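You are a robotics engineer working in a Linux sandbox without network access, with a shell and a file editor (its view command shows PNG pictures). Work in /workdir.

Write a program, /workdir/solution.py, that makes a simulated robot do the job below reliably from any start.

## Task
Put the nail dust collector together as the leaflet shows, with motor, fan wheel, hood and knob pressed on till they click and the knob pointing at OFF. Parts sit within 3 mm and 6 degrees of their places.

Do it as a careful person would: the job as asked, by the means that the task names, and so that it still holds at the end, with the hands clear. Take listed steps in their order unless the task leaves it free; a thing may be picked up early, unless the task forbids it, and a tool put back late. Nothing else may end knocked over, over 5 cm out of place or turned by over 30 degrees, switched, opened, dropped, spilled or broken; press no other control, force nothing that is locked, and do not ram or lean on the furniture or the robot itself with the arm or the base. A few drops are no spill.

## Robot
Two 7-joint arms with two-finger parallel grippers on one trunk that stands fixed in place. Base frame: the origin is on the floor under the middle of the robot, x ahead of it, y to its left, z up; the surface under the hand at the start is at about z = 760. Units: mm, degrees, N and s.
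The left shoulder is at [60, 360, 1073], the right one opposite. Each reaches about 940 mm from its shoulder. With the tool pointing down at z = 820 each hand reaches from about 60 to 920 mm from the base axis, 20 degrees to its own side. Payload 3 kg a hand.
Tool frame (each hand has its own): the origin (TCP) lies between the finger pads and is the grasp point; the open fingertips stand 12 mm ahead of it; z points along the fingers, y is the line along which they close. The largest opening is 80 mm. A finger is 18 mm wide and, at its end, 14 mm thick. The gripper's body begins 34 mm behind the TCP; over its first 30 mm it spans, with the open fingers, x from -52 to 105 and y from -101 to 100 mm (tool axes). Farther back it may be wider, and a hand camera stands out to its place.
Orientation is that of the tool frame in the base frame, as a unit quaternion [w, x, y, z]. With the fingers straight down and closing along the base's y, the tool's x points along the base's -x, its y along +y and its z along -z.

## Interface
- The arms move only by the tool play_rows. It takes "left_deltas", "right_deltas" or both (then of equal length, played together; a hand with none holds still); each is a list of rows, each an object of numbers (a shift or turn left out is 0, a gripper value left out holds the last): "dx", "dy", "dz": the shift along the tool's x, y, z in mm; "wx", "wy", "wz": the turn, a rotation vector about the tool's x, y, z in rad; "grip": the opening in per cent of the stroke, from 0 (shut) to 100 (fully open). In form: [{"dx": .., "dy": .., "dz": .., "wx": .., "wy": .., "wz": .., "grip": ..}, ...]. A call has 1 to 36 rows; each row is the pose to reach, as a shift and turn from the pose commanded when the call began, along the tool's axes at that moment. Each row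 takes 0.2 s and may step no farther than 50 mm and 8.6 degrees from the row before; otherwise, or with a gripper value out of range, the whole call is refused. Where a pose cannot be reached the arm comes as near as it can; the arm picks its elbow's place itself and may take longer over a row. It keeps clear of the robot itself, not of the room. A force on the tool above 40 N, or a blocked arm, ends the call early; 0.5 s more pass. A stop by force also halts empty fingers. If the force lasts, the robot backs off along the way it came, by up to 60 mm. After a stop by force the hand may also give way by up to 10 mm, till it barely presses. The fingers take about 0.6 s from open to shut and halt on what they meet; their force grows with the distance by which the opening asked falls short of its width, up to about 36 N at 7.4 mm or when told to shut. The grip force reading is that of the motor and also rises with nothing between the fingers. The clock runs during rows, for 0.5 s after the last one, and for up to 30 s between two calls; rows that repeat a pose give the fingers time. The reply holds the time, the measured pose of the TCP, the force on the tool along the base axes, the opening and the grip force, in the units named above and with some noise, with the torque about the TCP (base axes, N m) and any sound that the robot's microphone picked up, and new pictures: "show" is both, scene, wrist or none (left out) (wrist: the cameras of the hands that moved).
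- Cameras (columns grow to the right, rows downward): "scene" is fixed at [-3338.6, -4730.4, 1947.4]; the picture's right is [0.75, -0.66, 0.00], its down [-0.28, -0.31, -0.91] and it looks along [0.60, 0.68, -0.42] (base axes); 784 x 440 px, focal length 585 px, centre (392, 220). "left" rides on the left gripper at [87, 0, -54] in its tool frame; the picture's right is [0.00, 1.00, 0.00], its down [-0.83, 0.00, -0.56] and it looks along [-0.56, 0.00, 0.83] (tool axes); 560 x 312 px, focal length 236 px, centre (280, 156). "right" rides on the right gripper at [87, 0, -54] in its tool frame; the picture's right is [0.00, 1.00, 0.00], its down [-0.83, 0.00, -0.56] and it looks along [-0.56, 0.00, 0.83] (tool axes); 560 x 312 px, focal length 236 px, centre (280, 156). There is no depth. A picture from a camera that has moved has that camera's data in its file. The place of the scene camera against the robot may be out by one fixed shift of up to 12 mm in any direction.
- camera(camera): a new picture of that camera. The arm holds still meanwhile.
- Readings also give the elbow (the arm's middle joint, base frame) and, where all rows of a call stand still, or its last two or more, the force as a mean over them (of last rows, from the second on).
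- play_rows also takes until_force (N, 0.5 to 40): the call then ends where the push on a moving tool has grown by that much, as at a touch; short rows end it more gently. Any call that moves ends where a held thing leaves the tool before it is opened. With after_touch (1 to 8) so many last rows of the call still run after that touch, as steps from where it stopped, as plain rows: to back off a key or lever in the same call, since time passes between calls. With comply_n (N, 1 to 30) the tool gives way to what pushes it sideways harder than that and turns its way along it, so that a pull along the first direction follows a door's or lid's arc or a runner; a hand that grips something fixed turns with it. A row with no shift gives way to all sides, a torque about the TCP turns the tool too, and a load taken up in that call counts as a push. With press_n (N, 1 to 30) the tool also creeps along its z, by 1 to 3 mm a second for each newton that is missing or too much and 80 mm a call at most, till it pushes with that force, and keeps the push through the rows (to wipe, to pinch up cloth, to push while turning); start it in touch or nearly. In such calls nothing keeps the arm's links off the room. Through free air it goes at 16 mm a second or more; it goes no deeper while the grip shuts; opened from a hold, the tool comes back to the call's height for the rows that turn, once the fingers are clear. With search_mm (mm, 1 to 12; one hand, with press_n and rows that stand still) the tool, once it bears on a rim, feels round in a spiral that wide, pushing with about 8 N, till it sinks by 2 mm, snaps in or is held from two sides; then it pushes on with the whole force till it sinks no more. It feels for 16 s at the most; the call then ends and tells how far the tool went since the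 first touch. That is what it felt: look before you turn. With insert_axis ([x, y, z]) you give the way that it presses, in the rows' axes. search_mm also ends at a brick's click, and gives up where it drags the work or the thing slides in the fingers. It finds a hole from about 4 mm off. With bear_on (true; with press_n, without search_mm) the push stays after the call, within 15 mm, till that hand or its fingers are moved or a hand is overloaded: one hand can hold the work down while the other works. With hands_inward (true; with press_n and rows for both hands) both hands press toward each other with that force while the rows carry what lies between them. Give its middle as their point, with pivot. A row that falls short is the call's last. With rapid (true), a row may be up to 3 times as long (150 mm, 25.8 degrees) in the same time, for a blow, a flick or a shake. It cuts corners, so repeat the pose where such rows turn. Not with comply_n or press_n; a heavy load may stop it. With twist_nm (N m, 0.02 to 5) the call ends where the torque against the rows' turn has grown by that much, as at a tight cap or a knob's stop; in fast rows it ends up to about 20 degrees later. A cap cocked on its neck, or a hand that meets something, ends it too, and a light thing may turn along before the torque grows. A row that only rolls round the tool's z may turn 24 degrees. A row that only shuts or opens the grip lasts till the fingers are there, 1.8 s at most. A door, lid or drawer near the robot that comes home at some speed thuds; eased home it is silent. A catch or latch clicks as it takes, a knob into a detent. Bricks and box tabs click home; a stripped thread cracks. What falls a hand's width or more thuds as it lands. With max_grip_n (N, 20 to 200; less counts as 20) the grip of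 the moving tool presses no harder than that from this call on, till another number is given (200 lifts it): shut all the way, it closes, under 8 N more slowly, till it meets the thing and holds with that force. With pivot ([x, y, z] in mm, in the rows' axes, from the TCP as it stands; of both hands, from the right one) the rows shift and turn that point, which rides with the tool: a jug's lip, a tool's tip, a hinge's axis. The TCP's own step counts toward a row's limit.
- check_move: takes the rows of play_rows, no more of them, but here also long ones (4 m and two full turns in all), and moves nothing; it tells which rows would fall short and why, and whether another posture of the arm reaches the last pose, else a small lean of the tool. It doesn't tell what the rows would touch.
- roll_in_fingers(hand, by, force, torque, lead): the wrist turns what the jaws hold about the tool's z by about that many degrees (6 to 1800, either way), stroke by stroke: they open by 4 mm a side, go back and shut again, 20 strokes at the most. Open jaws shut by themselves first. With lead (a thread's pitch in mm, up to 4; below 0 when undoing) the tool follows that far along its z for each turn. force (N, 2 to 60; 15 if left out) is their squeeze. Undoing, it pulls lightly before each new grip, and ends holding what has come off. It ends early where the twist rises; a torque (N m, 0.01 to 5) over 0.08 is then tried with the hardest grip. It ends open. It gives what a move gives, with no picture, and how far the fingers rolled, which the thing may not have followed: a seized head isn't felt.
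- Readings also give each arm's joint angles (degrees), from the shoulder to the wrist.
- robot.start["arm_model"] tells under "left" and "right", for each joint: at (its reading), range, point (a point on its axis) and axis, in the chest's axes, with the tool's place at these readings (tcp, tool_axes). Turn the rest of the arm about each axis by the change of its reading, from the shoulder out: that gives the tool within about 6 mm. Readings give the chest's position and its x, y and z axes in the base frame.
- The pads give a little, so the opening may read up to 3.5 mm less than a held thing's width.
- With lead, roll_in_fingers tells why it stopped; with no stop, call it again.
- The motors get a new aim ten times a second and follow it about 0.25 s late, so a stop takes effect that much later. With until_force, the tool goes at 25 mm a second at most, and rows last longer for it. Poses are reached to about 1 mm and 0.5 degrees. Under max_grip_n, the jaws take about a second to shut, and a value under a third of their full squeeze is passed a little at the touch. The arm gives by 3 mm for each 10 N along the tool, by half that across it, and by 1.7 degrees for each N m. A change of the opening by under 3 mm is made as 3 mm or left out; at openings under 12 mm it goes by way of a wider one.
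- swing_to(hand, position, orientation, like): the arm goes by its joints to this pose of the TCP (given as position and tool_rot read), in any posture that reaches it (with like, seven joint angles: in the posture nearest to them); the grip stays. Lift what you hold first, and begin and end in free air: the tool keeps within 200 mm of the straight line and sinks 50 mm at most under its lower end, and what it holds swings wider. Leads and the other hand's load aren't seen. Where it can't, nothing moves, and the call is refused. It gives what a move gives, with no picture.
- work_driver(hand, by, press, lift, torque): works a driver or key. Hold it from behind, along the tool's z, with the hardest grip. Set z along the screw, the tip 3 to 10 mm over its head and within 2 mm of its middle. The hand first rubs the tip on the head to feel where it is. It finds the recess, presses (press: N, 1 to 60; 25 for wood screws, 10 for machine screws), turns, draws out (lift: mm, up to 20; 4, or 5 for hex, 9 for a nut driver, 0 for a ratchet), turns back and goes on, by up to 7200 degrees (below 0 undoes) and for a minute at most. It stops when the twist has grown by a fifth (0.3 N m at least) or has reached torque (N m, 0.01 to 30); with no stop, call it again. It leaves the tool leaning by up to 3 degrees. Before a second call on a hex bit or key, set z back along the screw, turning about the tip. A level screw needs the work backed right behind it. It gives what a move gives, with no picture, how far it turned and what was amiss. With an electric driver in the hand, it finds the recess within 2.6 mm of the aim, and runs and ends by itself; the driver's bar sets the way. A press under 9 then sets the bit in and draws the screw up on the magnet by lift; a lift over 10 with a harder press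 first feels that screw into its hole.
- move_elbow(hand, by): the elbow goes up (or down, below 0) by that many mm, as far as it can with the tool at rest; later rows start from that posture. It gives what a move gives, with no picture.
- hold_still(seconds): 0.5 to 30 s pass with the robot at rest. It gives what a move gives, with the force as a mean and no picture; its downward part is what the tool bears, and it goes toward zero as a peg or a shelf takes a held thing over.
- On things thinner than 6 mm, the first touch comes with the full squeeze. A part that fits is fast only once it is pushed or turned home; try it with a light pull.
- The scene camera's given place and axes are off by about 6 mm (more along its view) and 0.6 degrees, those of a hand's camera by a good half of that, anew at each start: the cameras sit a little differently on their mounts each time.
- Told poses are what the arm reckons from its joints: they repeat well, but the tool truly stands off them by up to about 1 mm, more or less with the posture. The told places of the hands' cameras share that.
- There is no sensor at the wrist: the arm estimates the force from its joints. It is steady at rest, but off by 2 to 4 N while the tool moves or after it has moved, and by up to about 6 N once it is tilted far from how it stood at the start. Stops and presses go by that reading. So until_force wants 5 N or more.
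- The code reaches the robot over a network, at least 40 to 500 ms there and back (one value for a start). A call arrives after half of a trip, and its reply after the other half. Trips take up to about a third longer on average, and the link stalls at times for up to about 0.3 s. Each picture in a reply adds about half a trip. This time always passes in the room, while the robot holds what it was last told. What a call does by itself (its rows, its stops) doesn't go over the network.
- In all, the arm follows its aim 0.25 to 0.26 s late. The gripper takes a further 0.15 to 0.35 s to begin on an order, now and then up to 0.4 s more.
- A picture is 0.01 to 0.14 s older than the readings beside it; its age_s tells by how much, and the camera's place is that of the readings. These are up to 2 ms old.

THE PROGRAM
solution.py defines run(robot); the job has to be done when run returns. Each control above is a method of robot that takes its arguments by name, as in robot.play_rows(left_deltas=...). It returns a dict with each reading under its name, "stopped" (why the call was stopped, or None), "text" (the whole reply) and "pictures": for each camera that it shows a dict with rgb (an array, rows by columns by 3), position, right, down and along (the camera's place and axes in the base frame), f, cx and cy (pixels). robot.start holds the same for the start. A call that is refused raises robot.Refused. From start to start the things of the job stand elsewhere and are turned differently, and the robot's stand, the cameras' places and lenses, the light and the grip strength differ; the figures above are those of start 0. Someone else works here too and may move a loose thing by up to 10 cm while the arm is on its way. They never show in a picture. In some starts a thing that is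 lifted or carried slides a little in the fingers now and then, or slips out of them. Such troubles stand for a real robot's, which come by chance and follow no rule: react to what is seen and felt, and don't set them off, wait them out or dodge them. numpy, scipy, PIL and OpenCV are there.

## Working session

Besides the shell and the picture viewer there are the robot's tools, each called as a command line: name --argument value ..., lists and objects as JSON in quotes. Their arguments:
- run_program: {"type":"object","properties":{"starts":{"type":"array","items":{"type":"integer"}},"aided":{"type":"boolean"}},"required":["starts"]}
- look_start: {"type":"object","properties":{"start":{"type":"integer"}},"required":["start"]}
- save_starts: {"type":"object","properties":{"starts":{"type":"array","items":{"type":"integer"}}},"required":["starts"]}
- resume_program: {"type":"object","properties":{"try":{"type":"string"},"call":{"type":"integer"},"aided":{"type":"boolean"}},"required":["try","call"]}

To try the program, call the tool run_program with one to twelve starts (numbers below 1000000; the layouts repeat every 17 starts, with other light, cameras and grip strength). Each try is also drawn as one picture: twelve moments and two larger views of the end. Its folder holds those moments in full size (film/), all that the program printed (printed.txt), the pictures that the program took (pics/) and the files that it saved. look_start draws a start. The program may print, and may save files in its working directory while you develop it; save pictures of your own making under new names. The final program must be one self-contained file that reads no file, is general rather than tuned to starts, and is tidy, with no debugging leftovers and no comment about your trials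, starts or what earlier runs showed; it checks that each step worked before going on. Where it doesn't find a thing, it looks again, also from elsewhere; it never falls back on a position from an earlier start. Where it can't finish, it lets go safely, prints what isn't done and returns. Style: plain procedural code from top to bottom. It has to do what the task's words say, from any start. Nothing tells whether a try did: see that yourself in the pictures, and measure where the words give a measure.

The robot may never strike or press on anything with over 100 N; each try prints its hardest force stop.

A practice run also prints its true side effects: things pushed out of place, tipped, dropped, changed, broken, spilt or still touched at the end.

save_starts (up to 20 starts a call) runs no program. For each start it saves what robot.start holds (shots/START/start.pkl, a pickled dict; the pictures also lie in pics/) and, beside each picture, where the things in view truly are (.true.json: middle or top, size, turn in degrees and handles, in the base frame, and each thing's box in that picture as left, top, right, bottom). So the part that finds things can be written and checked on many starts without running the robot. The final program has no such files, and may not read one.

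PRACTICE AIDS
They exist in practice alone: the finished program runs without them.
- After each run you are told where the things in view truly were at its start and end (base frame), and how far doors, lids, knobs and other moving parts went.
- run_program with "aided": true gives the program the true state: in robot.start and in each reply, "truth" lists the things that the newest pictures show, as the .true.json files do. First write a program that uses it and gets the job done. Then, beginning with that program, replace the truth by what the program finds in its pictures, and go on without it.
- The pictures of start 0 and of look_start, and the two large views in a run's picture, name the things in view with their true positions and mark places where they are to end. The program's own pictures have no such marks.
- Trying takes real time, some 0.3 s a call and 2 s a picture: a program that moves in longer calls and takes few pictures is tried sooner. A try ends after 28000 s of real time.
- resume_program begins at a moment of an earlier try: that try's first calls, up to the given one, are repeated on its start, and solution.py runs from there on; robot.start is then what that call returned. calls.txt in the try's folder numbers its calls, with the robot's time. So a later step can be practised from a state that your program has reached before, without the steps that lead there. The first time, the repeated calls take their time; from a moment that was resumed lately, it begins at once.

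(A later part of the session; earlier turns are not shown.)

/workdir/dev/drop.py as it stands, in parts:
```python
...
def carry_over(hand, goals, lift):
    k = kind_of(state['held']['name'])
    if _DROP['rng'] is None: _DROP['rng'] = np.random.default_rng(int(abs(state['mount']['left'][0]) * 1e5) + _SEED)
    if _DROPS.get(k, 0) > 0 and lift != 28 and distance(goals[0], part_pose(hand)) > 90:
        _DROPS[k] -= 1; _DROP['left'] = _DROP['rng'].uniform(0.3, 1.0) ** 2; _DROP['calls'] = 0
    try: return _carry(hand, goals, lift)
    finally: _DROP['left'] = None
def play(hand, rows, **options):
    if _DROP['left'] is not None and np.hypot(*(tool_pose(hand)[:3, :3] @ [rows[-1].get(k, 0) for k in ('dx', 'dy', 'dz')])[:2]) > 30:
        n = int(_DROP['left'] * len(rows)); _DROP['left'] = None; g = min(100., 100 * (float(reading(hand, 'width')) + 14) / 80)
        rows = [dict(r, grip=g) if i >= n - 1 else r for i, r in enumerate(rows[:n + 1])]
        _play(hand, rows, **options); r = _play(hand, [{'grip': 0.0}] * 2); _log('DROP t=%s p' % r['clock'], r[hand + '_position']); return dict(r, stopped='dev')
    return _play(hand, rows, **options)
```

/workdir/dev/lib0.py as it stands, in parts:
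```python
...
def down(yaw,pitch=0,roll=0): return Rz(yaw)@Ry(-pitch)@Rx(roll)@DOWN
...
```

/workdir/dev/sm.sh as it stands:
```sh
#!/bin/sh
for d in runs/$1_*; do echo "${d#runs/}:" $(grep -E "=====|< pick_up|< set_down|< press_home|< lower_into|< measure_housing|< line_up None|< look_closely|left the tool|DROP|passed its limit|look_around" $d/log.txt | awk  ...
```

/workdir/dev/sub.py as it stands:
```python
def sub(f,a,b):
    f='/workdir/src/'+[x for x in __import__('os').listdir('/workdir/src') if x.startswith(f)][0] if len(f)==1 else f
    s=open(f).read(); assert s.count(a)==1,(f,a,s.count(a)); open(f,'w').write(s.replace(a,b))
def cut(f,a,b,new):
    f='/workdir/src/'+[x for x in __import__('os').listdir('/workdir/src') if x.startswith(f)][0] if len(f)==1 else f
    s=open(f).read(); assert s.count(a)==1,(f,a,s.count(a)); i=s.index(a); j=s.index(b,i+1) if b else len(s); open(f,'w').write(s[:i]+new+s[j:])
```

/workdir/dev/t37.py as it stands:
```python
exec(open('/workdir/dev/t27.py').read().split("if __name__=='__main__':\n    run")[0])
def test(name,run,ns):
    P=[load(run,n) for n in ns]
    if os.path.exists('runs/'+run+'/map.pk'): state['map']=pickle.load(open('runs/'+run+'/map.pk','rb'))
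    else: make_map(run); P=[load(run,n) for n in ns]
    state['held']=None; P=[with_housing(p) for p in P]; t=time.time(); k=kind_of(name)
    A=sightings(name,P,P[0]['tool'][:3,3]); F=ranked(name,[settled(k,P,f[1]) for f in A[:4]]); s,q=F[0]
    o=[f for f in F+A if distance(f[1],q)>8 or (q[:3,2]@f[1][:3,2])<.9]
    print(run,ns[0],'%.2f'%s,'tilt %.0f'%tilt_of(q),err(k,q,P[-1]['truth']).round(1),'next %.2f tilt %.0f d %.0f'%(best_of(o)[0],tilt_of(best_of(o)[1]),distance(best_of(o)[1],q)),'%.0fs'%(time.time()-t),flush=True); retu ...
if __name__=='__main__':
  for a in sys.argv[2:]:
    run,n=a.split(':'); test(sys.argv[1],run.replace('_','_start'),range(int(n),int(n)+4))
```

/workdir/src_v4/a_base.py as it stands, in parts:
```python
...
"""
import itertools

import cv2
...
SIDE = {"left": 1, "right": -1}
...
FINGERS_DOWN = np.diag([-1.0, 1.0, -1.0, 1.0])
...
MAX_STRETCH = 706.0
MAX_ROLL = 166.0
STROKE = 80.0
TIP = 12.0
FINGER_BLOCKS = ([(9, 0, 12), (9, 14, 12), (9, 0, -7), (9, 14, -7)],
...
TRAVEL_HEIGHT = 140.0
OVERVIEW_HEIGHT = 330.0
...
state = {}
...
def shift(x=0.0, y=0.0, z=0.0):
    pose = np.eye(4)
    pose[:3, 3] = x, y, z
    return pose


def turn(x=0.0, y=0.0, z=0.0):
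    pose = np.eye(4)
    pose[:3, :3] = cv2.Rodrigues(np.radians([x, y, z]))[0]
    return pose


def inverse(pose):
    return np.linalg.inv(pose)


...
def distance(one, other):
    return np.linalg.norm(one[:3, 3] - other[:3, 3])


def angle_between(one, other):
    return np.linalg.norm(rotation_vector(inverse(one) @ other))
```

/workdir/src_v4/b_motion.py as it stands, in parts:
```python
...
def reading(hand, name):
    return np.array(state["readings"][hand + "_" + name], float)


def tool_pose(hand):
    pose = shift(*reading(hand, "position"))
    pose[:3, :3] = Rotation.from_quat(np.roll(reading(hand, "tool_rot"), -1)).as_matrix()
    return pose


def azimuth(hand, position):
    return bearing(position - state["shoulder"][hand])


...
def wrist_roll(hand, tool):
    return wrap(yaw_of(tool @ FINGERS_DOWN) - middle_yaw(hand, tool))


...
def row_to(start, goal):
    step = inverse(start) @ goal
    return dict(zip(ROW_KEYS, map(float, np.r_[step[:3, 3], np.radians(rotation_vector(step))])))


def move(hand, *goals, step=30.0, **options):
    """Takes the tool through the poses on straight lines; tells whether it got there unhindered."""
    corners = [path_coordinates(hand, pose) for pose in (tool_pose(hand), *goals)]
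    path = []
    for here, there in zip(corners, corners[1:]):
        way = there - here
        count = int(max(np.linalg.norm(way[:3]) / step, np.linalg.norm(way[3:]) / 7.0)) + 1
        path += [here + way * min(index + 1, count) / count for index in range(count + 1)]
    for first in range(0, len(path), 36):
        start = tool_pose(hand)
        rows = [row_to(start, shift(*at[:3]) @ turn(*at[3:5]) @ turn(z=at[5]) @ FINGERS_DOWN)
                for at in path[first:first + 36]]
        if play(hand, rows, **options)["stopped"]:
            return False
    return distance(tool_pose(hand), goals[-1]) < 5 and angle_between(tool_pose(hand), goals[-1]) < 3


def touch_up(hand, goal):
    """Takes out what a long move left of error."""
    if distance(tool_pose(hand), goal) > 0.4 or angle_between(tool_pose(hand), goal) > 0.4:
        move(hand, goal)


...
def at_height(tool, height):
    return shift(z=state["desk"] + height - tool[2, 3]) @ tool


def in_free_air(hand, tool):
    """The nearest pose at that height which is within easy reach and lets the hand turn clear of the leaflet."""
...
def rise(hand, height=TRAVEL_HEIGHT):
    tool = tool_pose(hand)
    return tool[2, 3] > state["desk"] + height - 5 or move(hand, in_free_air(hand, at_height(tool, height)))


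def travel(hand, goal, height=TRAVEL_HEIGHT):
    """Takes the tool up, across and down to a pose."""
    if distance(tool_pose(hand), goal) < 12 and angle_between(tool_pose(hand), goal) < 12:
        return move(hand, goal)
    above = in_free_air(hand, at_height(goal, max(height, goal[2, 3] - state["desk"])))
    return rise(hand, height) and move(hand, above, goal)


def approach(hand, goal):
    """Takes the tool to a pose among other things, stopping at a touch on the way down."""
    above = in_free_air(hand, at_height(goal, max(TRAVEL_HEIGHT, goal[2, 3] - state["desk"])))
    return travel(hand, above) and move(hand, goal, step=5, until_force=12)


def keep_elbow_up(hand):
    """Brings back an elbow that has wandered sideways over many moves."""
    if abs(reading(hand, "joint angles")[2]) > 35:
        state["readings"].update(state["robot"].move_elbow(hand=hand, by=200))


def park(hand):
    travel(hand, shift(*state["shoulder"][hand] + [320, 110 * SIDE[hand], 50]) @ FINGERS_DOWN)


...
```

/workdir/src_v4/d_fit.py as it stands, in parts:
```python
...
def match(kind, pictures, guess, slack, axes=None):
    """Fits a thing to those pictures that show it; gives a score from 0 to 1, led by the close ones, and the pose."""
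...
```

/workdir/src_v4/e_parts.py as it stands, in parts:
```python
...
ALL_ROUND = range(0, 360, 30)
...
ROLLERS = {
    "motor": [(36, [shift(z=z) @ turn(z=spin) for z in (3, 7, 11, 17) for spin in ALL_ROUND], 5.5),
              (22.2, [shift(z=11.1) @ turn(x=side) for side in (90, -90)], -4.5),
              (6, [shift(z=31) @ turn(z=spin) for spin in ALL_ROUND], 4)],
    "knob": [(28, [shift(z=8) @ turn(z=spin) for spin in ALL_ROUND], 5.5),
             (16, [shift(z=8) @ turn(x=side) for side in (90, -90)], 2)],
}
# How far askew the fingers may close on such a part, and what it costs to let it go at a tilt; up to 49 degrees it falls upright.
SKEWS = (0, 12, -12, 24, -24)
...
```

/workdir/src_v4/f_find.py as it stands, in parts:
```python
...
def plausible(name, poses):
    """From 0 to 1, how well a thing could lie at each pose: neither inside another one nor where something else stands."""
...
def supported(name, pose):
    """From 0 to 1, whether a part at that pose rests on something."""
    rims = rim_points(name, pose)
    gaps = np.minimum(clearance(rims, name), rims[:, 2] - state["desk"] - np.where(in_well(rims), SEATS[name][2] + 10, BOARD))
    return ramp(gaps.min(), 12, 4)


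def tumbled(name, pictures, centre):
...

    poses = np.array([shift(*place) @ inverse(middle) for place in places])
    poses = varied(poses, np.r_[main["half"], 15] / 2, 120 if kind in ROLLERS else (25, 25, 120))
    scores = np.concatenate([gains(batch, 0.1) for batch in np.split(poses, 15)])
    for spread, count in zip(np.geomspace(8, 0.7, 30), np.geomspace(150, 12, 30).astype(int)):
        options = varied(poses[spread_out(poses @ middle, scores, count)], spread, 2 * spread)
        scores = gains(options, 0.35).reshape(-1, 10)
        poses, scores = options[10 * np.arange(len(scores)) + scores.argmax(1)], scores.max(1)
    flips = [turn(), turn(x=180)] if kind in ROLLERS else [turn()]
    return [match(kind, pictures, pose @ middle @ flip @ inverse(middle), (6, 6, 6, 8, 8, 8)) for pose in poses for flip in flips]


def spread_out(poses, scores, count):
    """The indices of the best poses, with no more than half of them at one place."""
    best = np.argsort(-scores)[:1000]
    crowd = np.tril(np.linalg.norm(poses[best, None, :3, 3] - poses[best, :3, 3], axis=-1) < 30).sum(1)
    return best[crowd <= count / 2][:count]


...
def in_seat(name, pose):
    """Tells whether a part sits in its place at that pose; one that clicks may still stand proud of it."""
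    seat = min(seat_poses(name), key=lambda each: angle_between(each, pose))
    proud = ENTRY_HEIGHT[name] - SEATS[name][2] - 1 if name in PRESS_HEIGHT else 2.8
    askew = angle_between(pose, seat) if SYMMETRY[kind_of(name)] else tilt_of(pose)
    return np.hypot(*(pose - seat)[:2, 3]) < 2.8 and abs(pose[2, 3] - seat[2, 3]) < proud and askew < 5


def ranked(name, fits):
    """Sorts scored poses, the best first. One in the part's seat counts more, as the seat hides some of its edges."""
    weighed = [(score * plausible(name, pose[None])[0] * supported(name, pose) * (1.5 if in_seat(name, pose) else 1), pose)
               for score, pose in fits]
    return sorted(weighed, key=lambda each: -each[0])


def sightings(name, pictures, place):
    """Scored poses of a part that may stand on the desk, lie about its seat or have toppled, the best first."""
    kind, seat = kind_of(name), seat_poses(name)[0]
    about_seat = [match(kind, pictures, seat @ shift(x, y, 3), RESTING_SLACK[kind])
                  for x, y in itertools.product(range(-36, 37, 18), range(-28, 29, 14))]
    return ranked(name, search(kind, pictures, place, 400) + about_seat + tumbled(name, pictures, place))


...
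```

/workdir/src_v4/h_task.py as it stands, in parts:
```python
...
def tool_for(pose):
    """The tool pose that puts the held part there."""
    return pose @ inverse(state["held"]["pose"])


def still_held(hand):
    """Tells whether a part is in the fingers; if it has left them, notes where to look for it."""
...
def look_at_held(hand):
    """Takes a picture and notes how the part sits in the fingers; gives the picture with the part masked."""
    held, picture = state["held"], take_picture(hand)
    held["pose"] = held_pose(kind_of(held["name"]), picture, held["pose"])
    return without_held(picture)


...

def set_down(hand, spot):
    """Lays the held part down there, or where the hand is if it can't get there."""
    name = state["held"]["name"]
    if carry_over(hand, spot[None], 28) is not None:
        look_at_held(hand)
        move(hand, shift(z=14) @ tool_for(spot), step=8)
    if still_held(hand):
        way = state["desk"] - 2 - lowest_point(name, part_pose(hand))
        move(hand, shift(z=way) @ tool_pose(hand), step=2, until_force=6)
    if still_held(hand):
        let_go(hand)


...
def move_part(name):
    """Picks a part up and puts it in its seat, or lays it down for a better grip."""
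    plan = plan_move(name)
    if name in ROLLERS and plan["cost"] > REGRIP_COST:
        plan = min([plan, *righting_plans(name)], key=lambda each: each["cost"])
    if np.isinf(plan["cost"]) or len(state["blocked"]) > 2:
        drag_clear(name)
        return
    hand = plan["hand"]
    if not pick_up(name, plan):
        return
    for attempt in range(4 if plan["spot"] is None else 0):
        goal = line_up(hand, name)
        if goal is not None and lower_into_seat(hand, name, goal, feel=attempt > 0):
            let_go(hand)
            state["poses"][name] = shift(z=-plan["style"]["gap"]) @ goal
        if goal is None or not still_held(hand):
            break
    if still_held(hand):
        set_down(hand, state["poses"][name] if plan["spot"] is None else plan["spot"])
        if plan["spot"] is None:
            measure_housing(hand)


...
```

```bash
cd /workdir && tail -25 solution.py; sh dev/sm.sh 020; sh dev/sm.sh 021; sh dev/sm.sh 027; cat dev/t27.py dev/t35.py
```

```text
            if to_do[:2] == ["filter 1", "filter 2"]:
                to_do[:2] = order_filters()
            install(to_do[0])
            note_fitted(to_do[0])
            print(f"Fitted the {to_do.pop(0)}.")
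    except (RuntimeError, robot.Refused) as trouble:
        print(f"Stopped: {trouble}. Not fitted: {', '.join(to_do)}.")
        if still_held(state["working"]):
            set_down(state["working"], state["poses"][state["held"]["name"]])
    park(state["working"])
def run(robot):
    chest, chest_axes = np.array(robot.start["chest position"]), np.array(robot.start["chest axes"])
    state.update(robot=robot, readings=dict(robot.start), desk=NOMINAL_DESK, mount={}, balance={}, poses={}, clicked=False, shoulder={h: np.array([60,360.*SIDE[h],1073]) for h in HANDS})
    h='right'; print(reading(h,'joint angles'))
    rise(h,220); print(reading(h,'joint angles'),reading(h,'position'))
    def sw():
        t=tool_pose(h); like=[-SIDE[h]*azimuth(h,t[:3,3]),20,0,110,0,50,-45+SIDE[h]*wrist_roll(h,t)]; print('like',like)
        try:
            r=robot.swing_to(hand=h,position=reading(h,'position').tolist(),orientation=reading(h,'tool_rot').tolist(),like=[float(x) for x in like]); state['readings'].update(r); print(r['text'][:900]); return True
        except robot.Refused as e: print('refused',e)
    if not sw():
        state["readings"].update(robot.move_elbow(hand=h, by=200)); print(reading(h,'joint angles'))
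        if not sw():
            park(h); print(reading(h,'joint angles')); sw()
    print(reading(h,'joint angles'))
020_start12: | motor: .60 p l| wheel: .91 p l| guard: .78 p l .16| filter: .78 p l .74| filter: .74 p l .79| hood: .83 p l P| knob: .98 p l
020_start13: | motor: .66 p l| wheel: .87 SLIP pick_! .87 p SLIP line_! .67 p l| guard: .84 p l .21| filter: .84 p lower! l .62| filter: .83 p l .85| hood: .90 p l P| knob: .99 p l
020_start14: | motor: .59 pick_! .69 .63 p l| wheel: .91 p l| guard: .77 p lower! l .23| filter: .86 p l .84| filter: .82 p l .79| hood: .86 p l P| knob: .97 p lower! lower! lower! lower! set_d! measu! .99 p l
020_start15: | motor: .74 p l| wheel: .91 p l| guard: .76 p l .18| filter: .91 p l .90| filter: .85 p l .99| hood: .91 p l P| knob: .99 p l
020_start16: | motor: .70 p l| wheel: .87 p l| guard: .81 p l .26| filter: .91 p l .63| filter: .81 p l .86| hood: .89 p l P| knob: .99 pick_! .98 .97 p l
020_start5: | motor: .71 p l| wheel: .91 p l| guard: .76 p l .26| filter: .90 p l .96| filter: .90 p l .88| hood: .88 p l P| knob: .99 p l
020_start8: | motor: .62 pick_! .60 p l| wheel: .87 p l| guard: .77 p l .04| filter: .80 p l .69| filter: .90 p l .92| hood: .91 p SLIP line_! .86 p l P| knob: .96 p LIMIT l
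020_start9: | motor: .60 p l| wheel: .90 SLIP pick_! .89 p l| guard: .74 p l .15| filter: .80 p l .71| filter: .85 p l .89| hood: .89 p SLIP line_! .82 p l P| knob: .99 p l
021_start120: | motor: .56 p l| wheel: .89 pick_! .89 .87 p l| guard: .71 p l .28| filter: .81 p l .84| filter: .85 p l .80| hood: .83 p l P| knob: .89 p l
021_start121: | motor: .76 p l| wheel: .88 p l| guard: .76 p l .13| filter: .86 p l .73| filter: .82 p l .77| hood: .83 p l P| knob: .97 p l
021_start122: look_! look_!| motor: .45 p l| wheel: .91 p l| guard: .68 p l .19| filter: .85 p set_d! .80 p l .69| filter: .78 p set_d! .89 p l .87| hood: .81 p lower! l P| knob: .91 p l
021_start123: | motor: .62 p l| wheel: .87 p l| guard: .80 p l .25| filter: .73 p l .71| filter: .79 p l .83| hood: .84 p SLIP line_! .83 p l P| knob: .98 p l
021_start125: | motor: .72 p l| wheel: .86 p l| guard: .68 p l .28| filter: .93 p l .84| filter: .93 p l .92| hood: .90 p l P| knob: .97 p l
021_start126: look_! look_!| motor: .72 p l| wheel: .89 p l| guard: .80 p l .20| filter: .88 p l .87| filter: .79 p l .77| hood: .90 p l P| knob: .99 p l
021_start129: look_! look_!| motor: .69 p l| wheel: .91 p l| guard: .72 p SLIP line_! .83 p l .26| filter: .83 p l .71| filter: .81 p l .87| hood: .90 p l P| knob: .99 p lower! l
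021_start130: | motor: .51 p l| wheel: .91 p l| guard: .81 p l .29| filter: .91 p l .72| filter: .90 p l .87| hood: .86 p SLIP line_! .86 p l P| knob: .95 p l
027_start0: | motor: .77 SLIP pick_! .73 p l| wheel: .88 p DROP line_! .29 P| guard: .77 p DROP line_! .58 p l .21| filter: .92 p DROP line_! .81 p l .68| filter: .84 p l .89| hood: .78 p DROP line_! .77 pick_! .79 p SLIP line_! .85 .76 pick_! .30 .31 .25 .24 .24 .28 .23 .35 .32 .32
027_start11: | motor: .71 p l| wheel: .91 p DROP line_! .92 p l| guard: .82 p DROP line_! .82 p l .26| filter: .91 p DROP line_! .79 pick_! .80 pick_! .81 pick_! .84 .81 .90 LIMIT pick_! .74 .91 p l .84| filter: .90 p l .85| hood: .86 p DROP line_! .25 P| knob: .98 p DROP line_! .51 p lower! l
027_start15: | motor: .72 p l| wheel: .92 p DROP line_! .31 .54 pick_! .52 pick_! .53 pick_! .53 pick_! .61 pick_! .58 pick_! .52 pick_! .54 pick_! .51 pick_! .52 pick_! .51 pick_! .55 pick_! .61
027_start16: | motor: .66 p l| wheel: .84 p DROP line_! .73 p l| guard: .52 p DROP line_! .67| filter: .90 p DROP line_! .84 p lower! lower! lower! lower! set_d! measu! .82 p lower! lower! lower! lower! set_d! measu! .83 p lower! line_! set_d! measu! .84 p lower! lower! lower! lower! set_d! measu! .82 p lower! line_! set_d! measu! .85 p lower! line_! set_d! measu! .85 p lower! lower! lower! lower! set_d! measu! .84 p lower! lower! lower! lower! set_d! measu! .84 p lower! lower! lower! lower! set_d! measu! .85 p lower! lower! lower! lower! set_d! measu! .86 p line_! set_d! measu! .85 p lower! lower! lower! lower! set_d! measu! .83 p lower! lower! lower! line_! set_d! measu!
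027_start2: | motor: .79 p l| wheel: .90 p DROP line_! .84 p l| guard: .54 p DROP line_! .54 p l .23| filter: .84 p DROP line_! .86 p l .76| filter: .84 p l .75| hood: .85 p DROP line_! .79 p l P| knob: .98 p DROP line_! .98 p l
027_start6: | motor: .71 p l| wheel: .88 p DROP line_! .54 p l| guard: .52 p DROP line_! .79 pick_! .47 pick_! .81 p l .27| filter: .86 p DROP line_! .83 p l .87| filter: .83 p l .84| hood: .86 p DROP line_! .86 .86 p l P| knob: .97 p DROP line_! .28 .46 .43 p set_d! .32 .51 .76 .17
027_start7: | motor: .68 p l| wheel: .90 p DROP line_! .61 .62 p l| guard: .73 p DROP line_! .53 .64 p l .08| filter: .83 p DROP line_! .72| filter: .89 p l .90| hood: .88 p DROP line_! .89 p SLIP line_! .84 .85 .86 pick_! .82 pick_! .83 pick_! .86 .88 .84 .88 .84 .88 .84
027_start9: | motor: .63 p l| wheel: .91 p DROP line_! .18 P| guard: .74 p DROP line_! .74 p l .19| filter: .82 p DROP line_! .83| filter: .88 p l .97| hood: .91 p DROP line_! .86 p l P| knob: .99 p DROP line_! .76 .80 pick_! .83 .80 .81 p set_d! .61 p set_d!
exec(open('/workdir/dev/t25.py').read().split("if __name__=='__main__':\n  for m")[0])
def ov2(p,blocks,q,half=70,size=560):
    c=project(p,apply(q,[[0,0,blocks[-1]['high']]]))[0]; s=size/2/half; M=np.array([[s,0,size/2-s*c[0]],[0,s,size/2-s*c[1]]])
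    im=cv2.warpAffine(p['rgb'],M,(size,size),flags=cv2.INTER_CUBIC); im=np.ascontiguousarray((255*(np.clip(im,0,255)/255)**.7).astype(np.uint8)[:,:,::-1])
    for col,pts,px,n in expected_edges(p,blocks,q):
        o=edge_offsets(p,col,px,n,2)
        for x,oo in zip(px,o): cv2.circle(im,tuple(((M[:,:2]@x+M[:,2])*16).astype(int)),24,(0,255,0) if abs(oo)<.9 else (0,255,255) if oo==oo else (0,0,255),-1,cv2.LINE_AA,4)
    return im
if __name__=='__main__':
    run='019_start16'; P=[load(run,n) for n in (39,40)]; state['held']=None; track_housing(P); P=[with_housing(p) for p in P]
    g=seat_poses('filter 2')[0]; s,q=settled('filter',P,g); print(s)
    cv2.imwrite('out/a.png',np.hstack([ov2(p,SHAPES['filter'],q) for p in P]))
exec(open('/workdir/dev/t27.py').read().split("if __name__=='__main__':\n    run")[0])
rows=[]
for a in sys.argv[2:]:
    run,ns=a.split(':'); P=[load(run,int(n)) for n in ns.split(',')]; T=[t for t in P[-1]['truth'] if t['name'].startswith(NM[sys.argv[1]][0])][0]; print(run,{k:T[k] for k in T if k in('centre','size','yaw')},apply(inverse(state['poses']['housing']),T['centre']))
    rows.append(np.hstack([ov2(p,[disc('any',1,0,0,kind='screen')],shift(*T['centre']),55,340) for p in P]))
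cv2.imwrite('out/a.png',np.vstack(rows))
```

```bash
cd /workdir && cat > /tmp/e.py <<'EOF'
exec(open('/workdir/dev/sub.py').read())
cut('b','        path += [here + way','def touch_up','''        stops = [here + way * min(index + 1, count) / count for index in range(count + 1)]
        path += [shift(*at[:3]) @ turn(*at[3:5]) @ turn(z=at[5]) @ FINGERS_DOWN for at in stops]
    for first in range(0, len(path) - 1, 35):
        batch = path[first:first + 36]
        stopped = play(hand, [row_to(tool_pose(hand), pose) for pose in batch], **options)["stopped"]
        if stopped or distance(tool_pose(hand), batch[-1]) > 5 or angle_between(tool_pose(hand), batch[-1]) > 3:
            return False
    return True


''')
cut('b','def approach','def park','''def mend_posture(hand):
    """Brings back an elbow that has wandered sideways over many moves, or an arm that has folded the other way."""
    robot, tool = state["robot"], tool_pose(hand)
    if abs(reading(hand, "joint angles")[2]) > 35:
        state["readings"].update(robot.move_elbow(hand=hand, by=200))
    if abs(reading(hand, "joint angles")[2]) > 65 and rise(hand, OVERVIEW_HEIGHT):
        position, orientation = reading(hand, "position"), reading(hand, "tool_rot")
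        usual = np.array(USUAL_POSTURE) + SIDE[hand] * np.array([-azimuth(hand, position), 0, 0, 0, 0, 0, wrist_roll(hand, tool)])
        with contextlib.suppress(robot.Refused):
            state["readings"].update(robot.swing_to(hand=hand, position=position.tolist(), orientation=orientation.tolist(),
                                                    like=usual.tolist()))
        move(hand, tool)


def approach(hand, goal):
    """Takes the empty hand to a pose among other things, stopping at a touch on the way down."""
    above = in_free_air(hand, at_height(goal, max(TRAVEL_HEIGHT, goal[2, 3] - state["desk"])))
    arrived = travel(hand, above)
    mend_posture(hand)
    return (arrived or travel(hand, above)) and move(hand, goal, step=5, until_force=12)


''')
sub('a','import itertools\n','import contextlib\nimport itertools\n')
sub('a','MAX_ROLL = 166.0\n','MAX_ROLL = 166.0\nUSUAL_POSTURE = (0, 20, 0, 110, 0, 50, -45)\n')
sub('f','keep_elbow_up(hand)','mend_posture(hand)')
EOF
python3 /tmp/e.py; grep -h "move_" runs/02[01]_*/log.txt | grep -v move_part | grep -v plan_move | wc -l; grep -h " pic[0-9]* .* q " runs/02[017]_*/log.txt | sed 's/.* q //' | tr -d '[],' | awk '{a=$3<0?-$3:$3; h[int(a/10)]++} END{for(k in h) print k*10,h[k]}' | sort -n
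```

```text
13
0 780
10 609
20 278
30 92
40 7
50 3
60 1
90 4
100 2
110 6
140 1
150 1
160 1
```

```bash
cd /workdir && python3 dev/t35.py guard 027_start16:32,33,34,35 && python3 dev/t37.py guard 027_16:32
```

```text
027_start16 {'centre': [756.0, 70.0, 840.0], 'size': [121.0, 101.0, 15.0], 'yaw': -162.0} [11.64 20.48 77.9 ]
027_start16 32 0.67 tilt 0 [ -6.4 -22.9 -17.5  -3.8] next 0.60 tilt 0 d 30 10s
```

View /workdir/out/a.png

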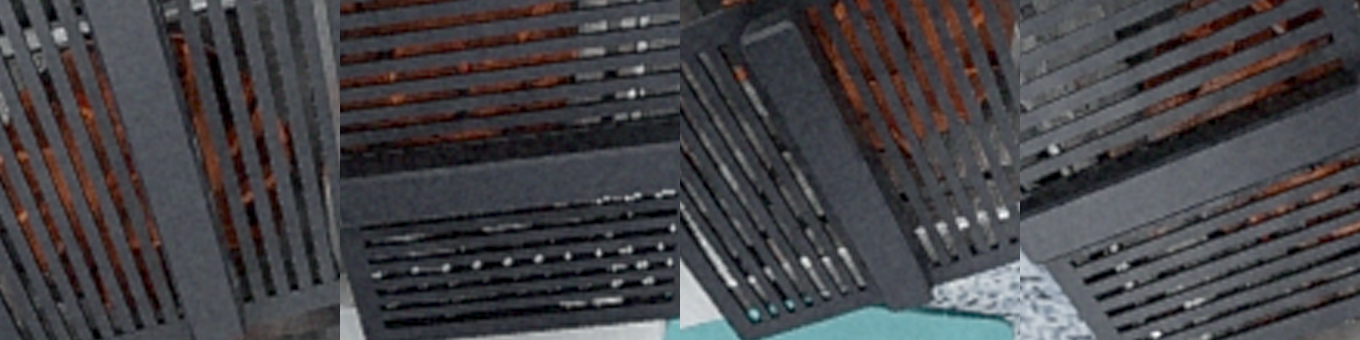

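```bash
cd /workdir && cat > /tmp/e.py <<'EOF'
exec(open('/workdir/dev/sub.py').read())
cut('f','def ranked','def sightings','''def ranked(name, fits):
    """Sorts scored poses, the best first. A seat hides some edges of its part, but the bare well resembles the guard."""
    seated = 0.85 if name == "guard" else 1.5
    weighed = [(score * plausible(name, pose[None])[0] * supported(name, pose) * (seated if in_seat(name, pose) else 1), pose)
               for score, pose in fits]
    return sorted(weighed, key=lambda each: -each[0])


''')
cut('h','def set_down','    if still_held(hand):\n        way','''def set_down(hand, spot=None):
    """Lays the held part down at a spot, or where it came from, or failing both where the hand is."""
    name = state["held"]["name"]
    for goal in (spot, state["poses"][name]):
        if goal is not None and still_held(hand) and carry_over(hand, goal[None], 28) is not None:
            look_at_held(hand)
            move(hand, shift(z=14) @ tool_for(goal), step=8)
            break
''')
sub('h','''set_down(hand, state["poses"][name] if plan["spot"] is None else plan["spot"])''','set_down(hand, plan["spot"])')
sub('h','''set_down(state["working"], state["poses"][state["held"]["name"]])''','set_down(state["working"])')
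EOF
python3 /tmp/e.py; python3 dev/t37.py guard 027_16:32;  python3 dev/t34.py 027_start9 knob; python3 dev/t34.py 027_start6 knob;  python3 dev/t34.py 027_start11 knob; tail -60 runs/027_start9/log.txt | cut -c1-200 | grep -v "^ *fit" | tail -32
```

```text
027_start16 32 0.58 tilt 0 [ 0.4  0.8 -0.4  0.7] next 0.44 tilt 17 d 30 10s
027_start9
  ===== knob after call 255
   #260 pic62 0.99 [-206. -110.    6.] lean [-0.0, -0.0]
      -> ERR [0.3, -0.1, -0.3, 0.5] 0.7s
      ob {cost:0.01, hand:left, grip:[0, 0, 14.5, 0, 0, -20.0], spot:None}
   DROP at [-77. -70. 131.]
   #284 pic67 0.76 [ -62. -113.   16.] lean [-0.3, -1.4]
   #293 pic71 0.80 [ -63. -114.   16.] lean [-0.0, -0.9]
      -> ERR [1.1, 0.2, -0.7, -152.9] 24.4s
      ob {cost:59.27, hand:right, grip:[0.3, 0.3, 1.5, 2.6, -3, 40.9], spot:[555.6, 286.5, 786.1, 0, -50, -139.1]}
      pick failed
   #305 pic74 0.83 [ -63. -116.   16.] lean [2.0, -2.3]
      -> ERR [0.1, 0.4, -0.7, -162.6] 0.7s
   #322 pic78 0.80 [ -59. -141.   16.] lean [2.5, -1.9]
      -> ERR [-0.1, 0.5, -0.8, -5.8] 13.3s
   #338 pic82 0.81 [ -87. -142.   16.] lean [0.1, -3.7]
      -> ERR [-0.2, 0.6, -0.9, -95.4] 13.1s
      ob {cost:56.98, hand:left, grip:[2.1, -0.6, 1.9, -5.1, -19.3, 165.2], spot:[625.6, -203.5, 786.1, 0, -50, 165.2]}
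   #360 pic86 0.61 [254.   3.  22.] lean [-2.0, -53.6]
      -> ERR [-0.0, -0.1, 2.3, 3.9] 0.7s
      ob {cost:34.19, hand:right, grip:[-1.3, -6.3, 6.9, -78.2, 16.7, -102.0], spot:[569.7, 286.5, 776.3, 0, 49, -78.0]}
027_start6
  ===== knob after call 331
   #336 pic80 0.97 [-205.  -75.    5.] lean [-0.0, -0.0]
      -> ERR [-0.3, -0.0, -0.6, -0.4] 0.9s
      ob {cost:1.03, hand:left, grip:[0, 0, 14.5, 0, 0, 140.0], spot:None}
   DROP at [-100.  -54.  128.]
   #359 pic85 0.28 [-92.  10.  15.] lean [22.7, 2.9]
   #368 pic89 0.46 [-315.  -11.   29.] lean [14.9, -0.7]
   #378 pic93 0.43 [-324.  -11.   22.] lean [12.7, 34.1]
      -> ERR [-0.3, -0.2, -3.8, 163.5] 33.4s
      ob {cost:40.51, hand:left, grip:[0.9, -4.4, 3.3, -43.2, -8.4, -79.0], spot:[521.3, -311.9, 783.1, 0, 90, -101.0]}
   #402 pic99 0.32 [ 356. -139.   23.] lean [3.6, -84.8]
   #408 pic101 0.51 [ 358. -137.    5.] lean [-0.0, 0.0]
   #418 pic105 0.76 [ 357. -138.   21.] lean [-0.7, -2.1]
   #452 pic117 0.17 [ 249. -208.    6.] lean [-0.0, -0.0]
027_start11
  ===== knob after call 375
   #380 pic92 0.98 [-185.    4.    7.] lean [-0.0, -0.0]
      -> ERR [0.7, 0.2, 1.5, 0.4] 0.7s
      ob {cost:0.00, hand:left, grip:[0, 0, 14.5, 0, 0, 20.0], spot:None}
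   DROP at [-129.    0.  130.]
   #403 pic97 0.51 [-141.    0.    6.] lean [-0.0, 0.0]
      -> ERR [0.8, -0.0, 1.0, -0.5] 11.0s
      ob {cost:0.18, hand:left, grip:[0, 0, 14.5, 0, 0, 0.0], spot:None}
    #368 t=939.1 play_ r n=4 p (646.30, -206.60, 808.00) F (1.80, 1.20, -3.30) w 27.30
  < pick_up True 0.1s
  > set_down right [569.7, 286.5, 776.3, -0.0, 49.0, -78.0]
    #369 t=940.5 play_ r n=4 p (646.20, -206.30, 896.50) F (1.40, 0.00, -2.90) w 27.30
    #370 t=943.5 play_ r n=22 p (600.30, 89.10, 895.70) F (-1.20, 0.90, 0.90) w 27.00 right hand out of reach, approached as far as the arm can: row 11 (row 11: joint 1 at its end (1 is at the shoulde
    #371 t=946.6 play_ r n=36 until_force=6 p (599.20, 89.00, 877.40) F (0.20, 1.30, 1.40) w 27.00 STOP stopped in row 13 (right hand): the force on the tool changed by as much as was asked; the comma
    > let_go right
      #372 t=948.0 play_ r n=3 p (600.10, 88.50, 877.40) F (0.80, 1.00, 0.40) w 36.90 HEARD thud : thud
      #373 t=949.4 play_ r n=4 p (599.80, 88.90, 899.30) F (0.10, -0.30, -1.70) w 36.90
    < let_go None 0.0s
  < set_down None 0.0s
< move_part None 4.0s
> measure right knob
  > look_closely right knob [593.7, 89.2, 870.2, 1.1, 80.0, -78.1] False
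    #374 t=950.2 play_ r n=14 p (600.80, 88.00, 901.60) F (1.40, 0.70, -1.30) w 36.90 right hand out of reach, approached as far as the arm can: row 1 (row 1: joint 1 at its end (1 is at the shoulder)
    #375 t=951.1 move_ r n=0 hand=right by=200 p (601.00, 87.90, 901.90) F (1.40, 0.70, -1.20) w 36.90
    #376 t=952.9 play_ r n=3 p (601.00, 87.90, 901.90) F (1.50, 0.70, -1.20) w 80.00
    #377 pic88 right [601.0, 87.9, 901.9, 0.1, -19.1, 175.6] q [164.0, -85.0, -91.0, 98.0, -104.0, 86.0, -93.0]
    #378 t=954.1 play_ r n=28 p (602.30, 85.40, 904.50) F (0.80, 1.30, -1.10) w 80.00 right hand out of reach, approached as far as the arm can: row 2 (row 2: joint 1 at its end (1 is at the shoulder)
    #379 t=955.0 move_ r n=0 hand=right by=200 p (602.50, 85.30, 904.50) F (0.60, 1.30, -0.60) w 80.00
    #380 pic89 right [602.5, 85.3, 904.5, 0.3, -17.9, 165.0] q [164.0, -84.0, -91.0, 97.0, -102.0, 85.0, -83.0]
    > track_housing (pic88, pic89)
    < track_housing True 0.0s
    > settled knob (pic88, pic89) [593.7, 89.2, 870.2, 1.1, 80.0, -78.1]
    < settled (0.03, [593.1, 88.3, 865.6, 3.3, 80.8, 20.5]) 0.2s
    > settled knob (pic88, pic89) [499.2, 87.1, 765.8, -0.1, -2.6, 102.1]
    < settled (0.17, [497.8, 86.7, 765.7, -0.0, -0.0, 98.6]) 0.2s
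    #381 t=956.8 play_ r n=9 p (602.10, 84.90, 906.70) F (1.70, 0.80, -1.10) w 80.00 right hand out of reach, approached as far as the arm can: row 1 (row 1: joint 1 at its end (1 is at the shoulder);
    #382 t=957.7 move_ r n=0 hand=right by=200 p (602.40, 84.60, 906.70) F (1.80, 0.70, -1.20) w 80.00
    #383 pic90 right [602.4, 84.6, 906.7, 0.3, -17.1, 166.3] q [164.0, -84.0, -91.0, 97.0, -101.0, 86.0, -85.0]
    #384 t=958.9 play_ r n=36 p (602.60, 83.80, 908.50) F (1.40, 0.20, -0.50) w 80.00 right hand out of reach, approached as far as the arm can: row 2 (row 2: joint 1 at its end (1 is at the shoulder)
#386 t=964.8 play_ r n=26 p (381.20, -471.10, 1122.00) F (0.70, 0.90, 0.10) w 80.00
```

```bash
cd /workdir && python3 dev/t35.py knob 027_start9:79,80,85,86 027_start6:90,91,92,93 027_start6:102,103,104,105 027_start11:94,95,96,97
```

```text
027_start9 {'centre': [643.0, -206.0, 774.0], 'size': [28.0, 28.0, 16.0], 'yaw': -84.0} [253.88  10.04  14.58]
027_start6 {'centre': [672.0, 362.0, 783.0], 'size': [28.0, 28.0, 16.0], 'yaw': -105.0} [-325.28  -15.79   19.23]
027_start6 {'centre': [510.0, -311.0, 778.0], 'size': [28.0, 28.0, 16.0], 'yaw': 115.0} [ 355.94 -138.74   14.23]
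027_start11 {'centre': [622.0, 196.0, 780.0], 'size': [28.0, 28.0, 16.0], 'yaw': -82.0} [-141.26   -0.41   13.28]
```

View /workdir/out/a.png

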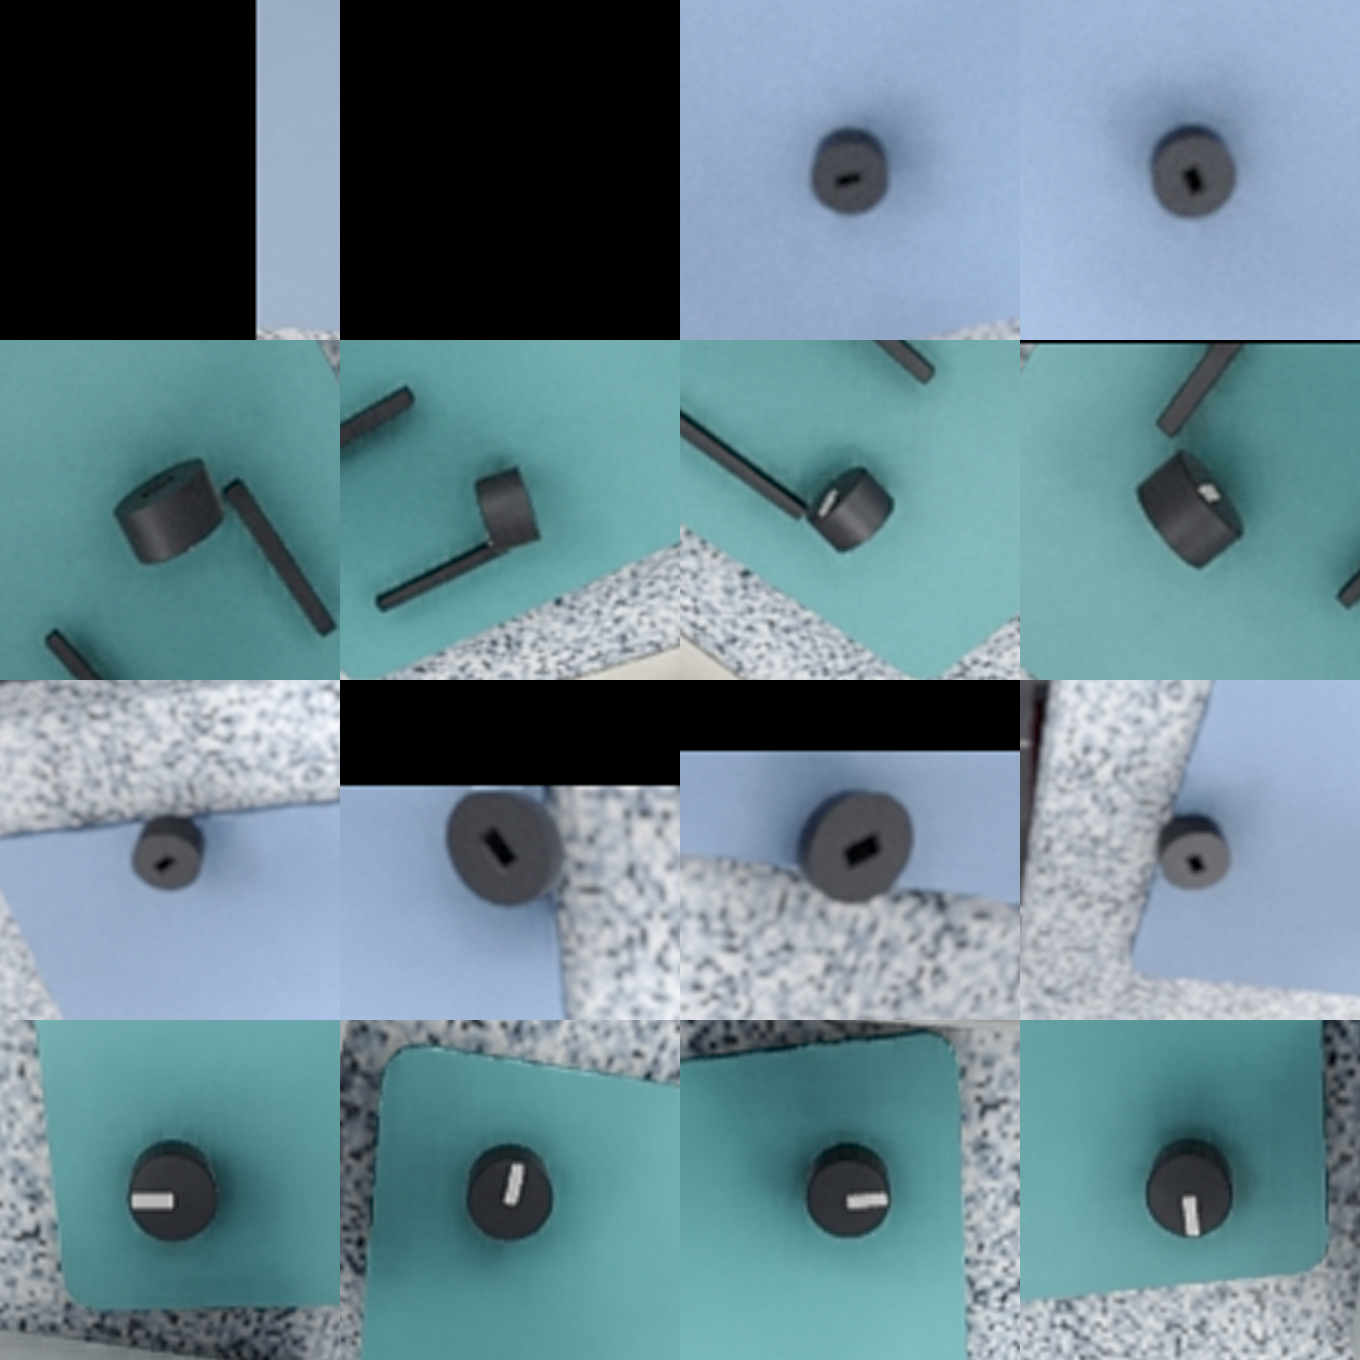

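```bash
cd /workdir && cat > /tmp/e.py <<'EOF'
exec(open('/workdir/dev/sub.py').read())
cut('f','    flips = [turn(), turn(x=180)]','def spread_out','''
    def fitted(middles):
        return [match(kind, pictures, pose @ inverse(middle), (6, 6, 6, 8, 8, 8)) for pose in middles]

    fits = fitted(poses @ middle)
    if kind in ROLLERS:
        fits += fitted(poses @ middle @ turn(x=180))
        scores, poses = map(np.array, zip(*ranked(name, fits)))
        for pose in (poses @ middle)[spread_out(poses @ middle, scores, 2)]:
            fits += fitted(shift(*pose[:3, 3]) @ turn(z=way) @ turn(y=tilt) for way in ALL_ROUND for tilt in RESTING_TILTS[kind])
    return fits


''')
sub('e','# How far askew','RESTING_TILTS = {"motor": (90, 142), "knob": (90, 180)}\n# How far askew')
EOF
python3 /tmp/e.py; python3 dev/t37.py knob 027_9:68 027_9:75 027_9:79 027_6:86 027_6:90 027_6:96 027_6:102 027_11:94
```

```text
027_start9 68 0.79 tilt 178 [  1.1   0.3  -0.8 -72.7] next 0.53 tilt 152 d 3 14s
027_start9 75 0.80 tilt 177 [-0.1  0.5 -0.8  4.5] next 0.52 tilt 136 d 5 14s
027_start9 79 0.81 tilt 177 [-0.2  0.6 -0.9 78.7] next 0.57 tilt 115 d 8 13s
027_start6 86 0.75 tilt 89 [ -0.1  -0.7  -0.1 177.4] next 0.69 tilt 91 d 16 13s
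027_start6 90 0.88 tilt 89 [ 0.7 -0.6 -0.1 -9.8] next 0.55 tilt 90 d 16 12s
027_start6 96 0.24 tilt 38 [ -66.2   74.6  -12.6 -164.6] next 0.30 tilt 2 d 67 12s
027_start6 102 0.76 tilt 178 [  0.9  -0.7  -1.1 165.2] next 0.60 tilt 113 d 8 12s
027_start11 94 0.51 tilt 0 [ 0.8 -0.   1.  -0.6] next 0.27 tilt 0 d 245 9s
```

```bash
cd /workdir && python3 dev/t34.py 027_start11 filter | head -32 | cut -c1-170; python3 dev/t34.py 027_start7 hood | head -22| cut -c1-170;  python3 dev/t34.py 027_start0 hood | head -22| cut -c1-170; grep -A9 "> pick_up filter" runs/027_start11/log.txt | sed -n 11,44p | cut -c1-150 | grep -v "fit "
```

```text
027_start11
  ===== filter 1 after call 157
   #162 pic41 0.91 [399.  50.   6.] lean [-0.0, -0.0]
      -> ERR [-0.1, -0.1, 0.2, -0.1] 0.7s
      lter 1 {cost:0.19, hand:right, grip:[0, 0, 19.5, 0, 0, 90.0], spot:None}
   DROP at [139.  19. 116.]
   #185 pic46 0.79 [148.  39.  22.] lean [39.4, 8.6]
      -> ERR [-0.1, 0.1, 1.1, 0.4] 14.1s
      lter 1 {cost:25.44, hand:right, grip:[2.1, 32.5, 33.3, -11.9, 10.1, -91.1], spot:None}
      pick failed
   #196 pic49 0.80 [148.  39.  22.] lean [39.1, 8.4]
      -> ERR [-0.2, -0.1, 1.1, 0.3] 0.7s
      lter 1 {cost:21.56, hand:right, grip:[2.1, 30, 31.7, 0, 10, -90.0], spot:None}
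      pick failed
   #207 pic52 0.81 [148.  39.  22.] lean [39.2, 8.4]
      -> ERR [-0.3, 0.0, 1.2, 0.3] 0.7s
      lter 1 {cost:23.20, hand:right, grip:[2.1, 30, 31.7, 0, 10, 90.0], spot:None}
      pick failed
   #218 pic55 0.84 [148.  39.  22.] lean [39.1, 8.2]
      -> ERR [-0.2, -0.1, 0.7, 0.2] 0.6s
   #233 pic59 0.81 [152.  42.   4.] lean [-8.1, 0.6]
      -> ERR [0.2, -0.4, 0.5, 0.2] 14.0s
   #250 pic63 0.90 [163.  19.   6.] lean [0.0, -0.0]
      -> ERR [0.0, 0.4, 0.2, -0.0] 14.0s
      lter 1 {cost:31.83, hand:right, grip:[-3.1, 30, 26.3, 0, -15, -90.0], spot:None}
      LIMIT #256 t=620.2 play_ r n=3 p (606.20, -119.70, 803.7 44
      pick failed
   #271 pic68 0.74 [144.  22.   3.] lean [-8.4, 0.6]
      -> ERR [0.5, -0.1, 0.5, -0.3] 15.4s
   #288 pic72 0.91 [166.  16.   6.] lean [0.0, 0.0]
      -> ERR [0.4, 0.4, 0.4, -0.2] 15.8s
      lter 1 {cost:12.05, hand:right, grip:[-1, 0, 29.4, 0, -5, -90.0], spot:None}
027_start7
  ===== hood after call 232
   #238 pic62 0.88 [ -4. 184.   6.] lean [-0.0, -0.0]
      -> ERR [0.6, -0.0, 0.1, 0.1] 1.1s
      od {cost:3.38, hand:left, grip:[-1.2, -39, 35.8, -5, -6, 179.7], spot:None}
   DROP at [-13.  94. 129.]
   #261 pic67 0.89 [ -7. 169.   6.] lean [0.0, 0.0]
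      -> ERR [0.4, 0.4, 0.1, 0.1] 17.3s
      od {cost:3.79, hand:left, grip:[-1.2, -39, 35.8, -5, -6, 179.7], spot:None}
   DROP at [-21. 132. 128.]
   #282 pic72 0.84 [-30. 140.   7.] lean [-5.1, 2.1]
      -> ERR [-0.6, -0.2, 0.5, 0.3] 18.6s
   #297 pic76 0.85 [-30. 139.   7.] lean [-4.8, 2.6]
      -> ERR [-0.7, -0.1, 0.5, 0.3] 18.7s
   #312 pic80 0.86 [-30. 140.   6.] lean [-5.0, 2.5]
      -> ERR [-0.6, -0.3, 0.3, 0.4] 18.0s
      od {cost:66.30, hand:right, grip:[-28.4, -34.9, 45.9, -25.7, -22.4, -5.4], spot:[645.2, -73.2, 770.3, 0, 0, 120.0]}
      pick failed
   #324 pic83 0.82 [-30. 140.   6.] lean [-4.9, 2.4]
      -> ERR [-0.7, -0.4, 0.3, 0.4] 1.1s
      od {cost:66.24, hand:right, grip:[-28.4, -34.9, 45.9, -25.7, -22.4, 174.6], spot:[645.2, -157.2, 770.3, 0, 0, 165.0]}
      pick failed
027_start0
  ===== hood after call 242
   #246 pic61 0.78 [   3. -207.    6.] lean [0.0, -0.0]
      -> ERR [-0.1, 1.7, -0.0, -0.4] 1.1s
      od {cost:0.06, hand:right, grip:[0, -40, 32.5, 0, 0, 0.0], spot:None}
   DROP at [  -5. -187.  126.]
   #269 pic66 0.77 [   0. -144.    6.] lean [0.0, 0.0]
      -> ERR [-0.4, 1.6, 0.3, 0.1] 17.4s
      od {cost:0.06, hand:right, grip:[0, -40, 32.5, 0, 0, 0.0], spot:None}
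      pick failed
   #289 pic71 0.79 [  -1. -146.    6.] lean [0.0, 0.0]
      -> ERR [0.1, 1.0, 0.4, 0.5] 18.2s
      od {cost:0.06, hand:right, grip:[0, -40, 32.5, 0, 0, 0.0], spot:None}
   DROP at [ -1. -74. 125.]
   #311 pic76 0.85 [ -2. -83.  51.] lean [60.4, 9.8]
   #320 pic80 0.76 [ -2. -83.  51.] lean [60.4, 9.9]
      -> ERR [-0.4, 1.6, 0.3, -0.1] 36.1s
      od {cost:57.73, hand:right, grip:[0, -34.9, 43.2, -25, 0, 0.0], spot:[763.7, -327, 766.8, 0, 0, 45.0]}
      pick failed
   #339 pic85 0.30 [ -3. -85.  50.] lean [76.6, 11.8]
   #369 pic97 0.31 [468. 127.  58.] lean [-55.4, -15.3]
   #378 pic101 0.25 [488. 206.  77.] lean [28.6, 70.4]
--
  > pick_up filter 1 {cost:25.44, hand:right, grip:[2.1, 32.5, 33.3, -11.9, 10.1, -91.1], spot:None}
    #186 t=430.8 play_ r n=3 p (634.90, -91.10, 956.60) F (-1.50, 1.10, -0.90) w 61.90
    #187 t=434.7 play_ r n=17 p (628.70, -139.00, 906.40) F (-1.30, 0.40, 1.30) w 61.90
    #188 t=438.3 play_ r n=15 until_force=12 p (628.70, -139.60, 838.20) F (-1.00, 2.40, 1.50) w 61.90
    #189 pic47 right [628.7, -139.6, 838.2, 31.5, -5.9, 6.9] q [-2.0, 30.0, 21.0, 120.0, 49.0, 24.0, -35.0]
    #190 t=440.3 play_ r n=8 until_force=7 p (628.00, -131.30, 824.50) F (-0.80, 0.40, 0.20) w 61.90 STOP stopped in row 7 (right hand): the force on 
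    #191 t=441.6 play_ r n=4 p (627.80, -131.90, 905.90) F (-0.30, 1.30, 0.60) w 61.90
  < pick_up False 0.1s
< move_part None 0.8s
--
  > pick_up filter 1 {cost:21.56, hand:right, grip:[2.1, 30.0, 31.7, 0.0, 10.0, -90.0], spot:None}
    #197 t=452.5 play_ r n=3 p (654.60, -100.40, 956.30) F (-0.70, 0.30, 0.20) w 61.90
    #198 t=456.0 play_ r n=15 p (631.80, -136.60, 906.70) F (1.70, 1.80, 0.60) w 61.90
    #199 t=459.6 play_ r n=15 until_force=12 p (631.40, -137.90, 836.60) F (-0.70, 1.00, 1.80) w 61.90
    #200 pic50 right [631.4, -137.9, 836.6, 29.5, 6.1, 11.9] q [0.0, 33.0, 16.0, 113.0, 35.0, 39.0, -26.0]
    #201 t=461.4 play_ r n=8 until_force=7 p (630.40, -130.80, 824.30) F (0.40, 1.00, 1.40) w 61.90 STOP stopped in row 6 (right hand): the force on t
    #202 t=462.8 play_ r n=4 p (629.90, -131.10, 907.10) F (-1.10, 1.10, 0.40) w 61.90
  < pick_up False 0.1s
< move_part None 0.8s
--
  > pick_up filter 1 {cost:23.20, hand:right, grip:[2.1, 30.0, 31.7, 0.0, 10.0, 90.0], spot:None}
    #208 t=473.9 play_ r n=3 p (654.50, -99.80, 957.10) F (-2.00, 1.20, -0.90) w 61.90
    #209 t=478.2 play_ r n=19 p (631.30, -137.40, 905.90) F (1.40, 1.40, 1.40) w 61.90
    #210 t=481.8 play_ r n=15 until_force=12 p (632.20, -137.60, 837.50) F (1.00, 0.40, 2.80) w 61.90
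    #211 pic53 right [632.2, -137.6, 837.5, 29.5, 6.1, -167.8] q [-26.0, 42.0, 44.0, 114.0, 5.0, 34.0, -186.0]
    #212 t=483.7 play_ r n=8 until_force=7 p (630.50, -130.40, 824.50) F (-1.30, 0.10, 1.40) w 61.90 STOP stopped in row 6 (right hand): the force on 
    #213 t=485.1 play_ r n=4 p (630.00, -130.50, 906.50) F (1.30, 1.00, -0.30) w 61.90
  < pick_up False 0.1s
< move_part None 0.8s
--
```

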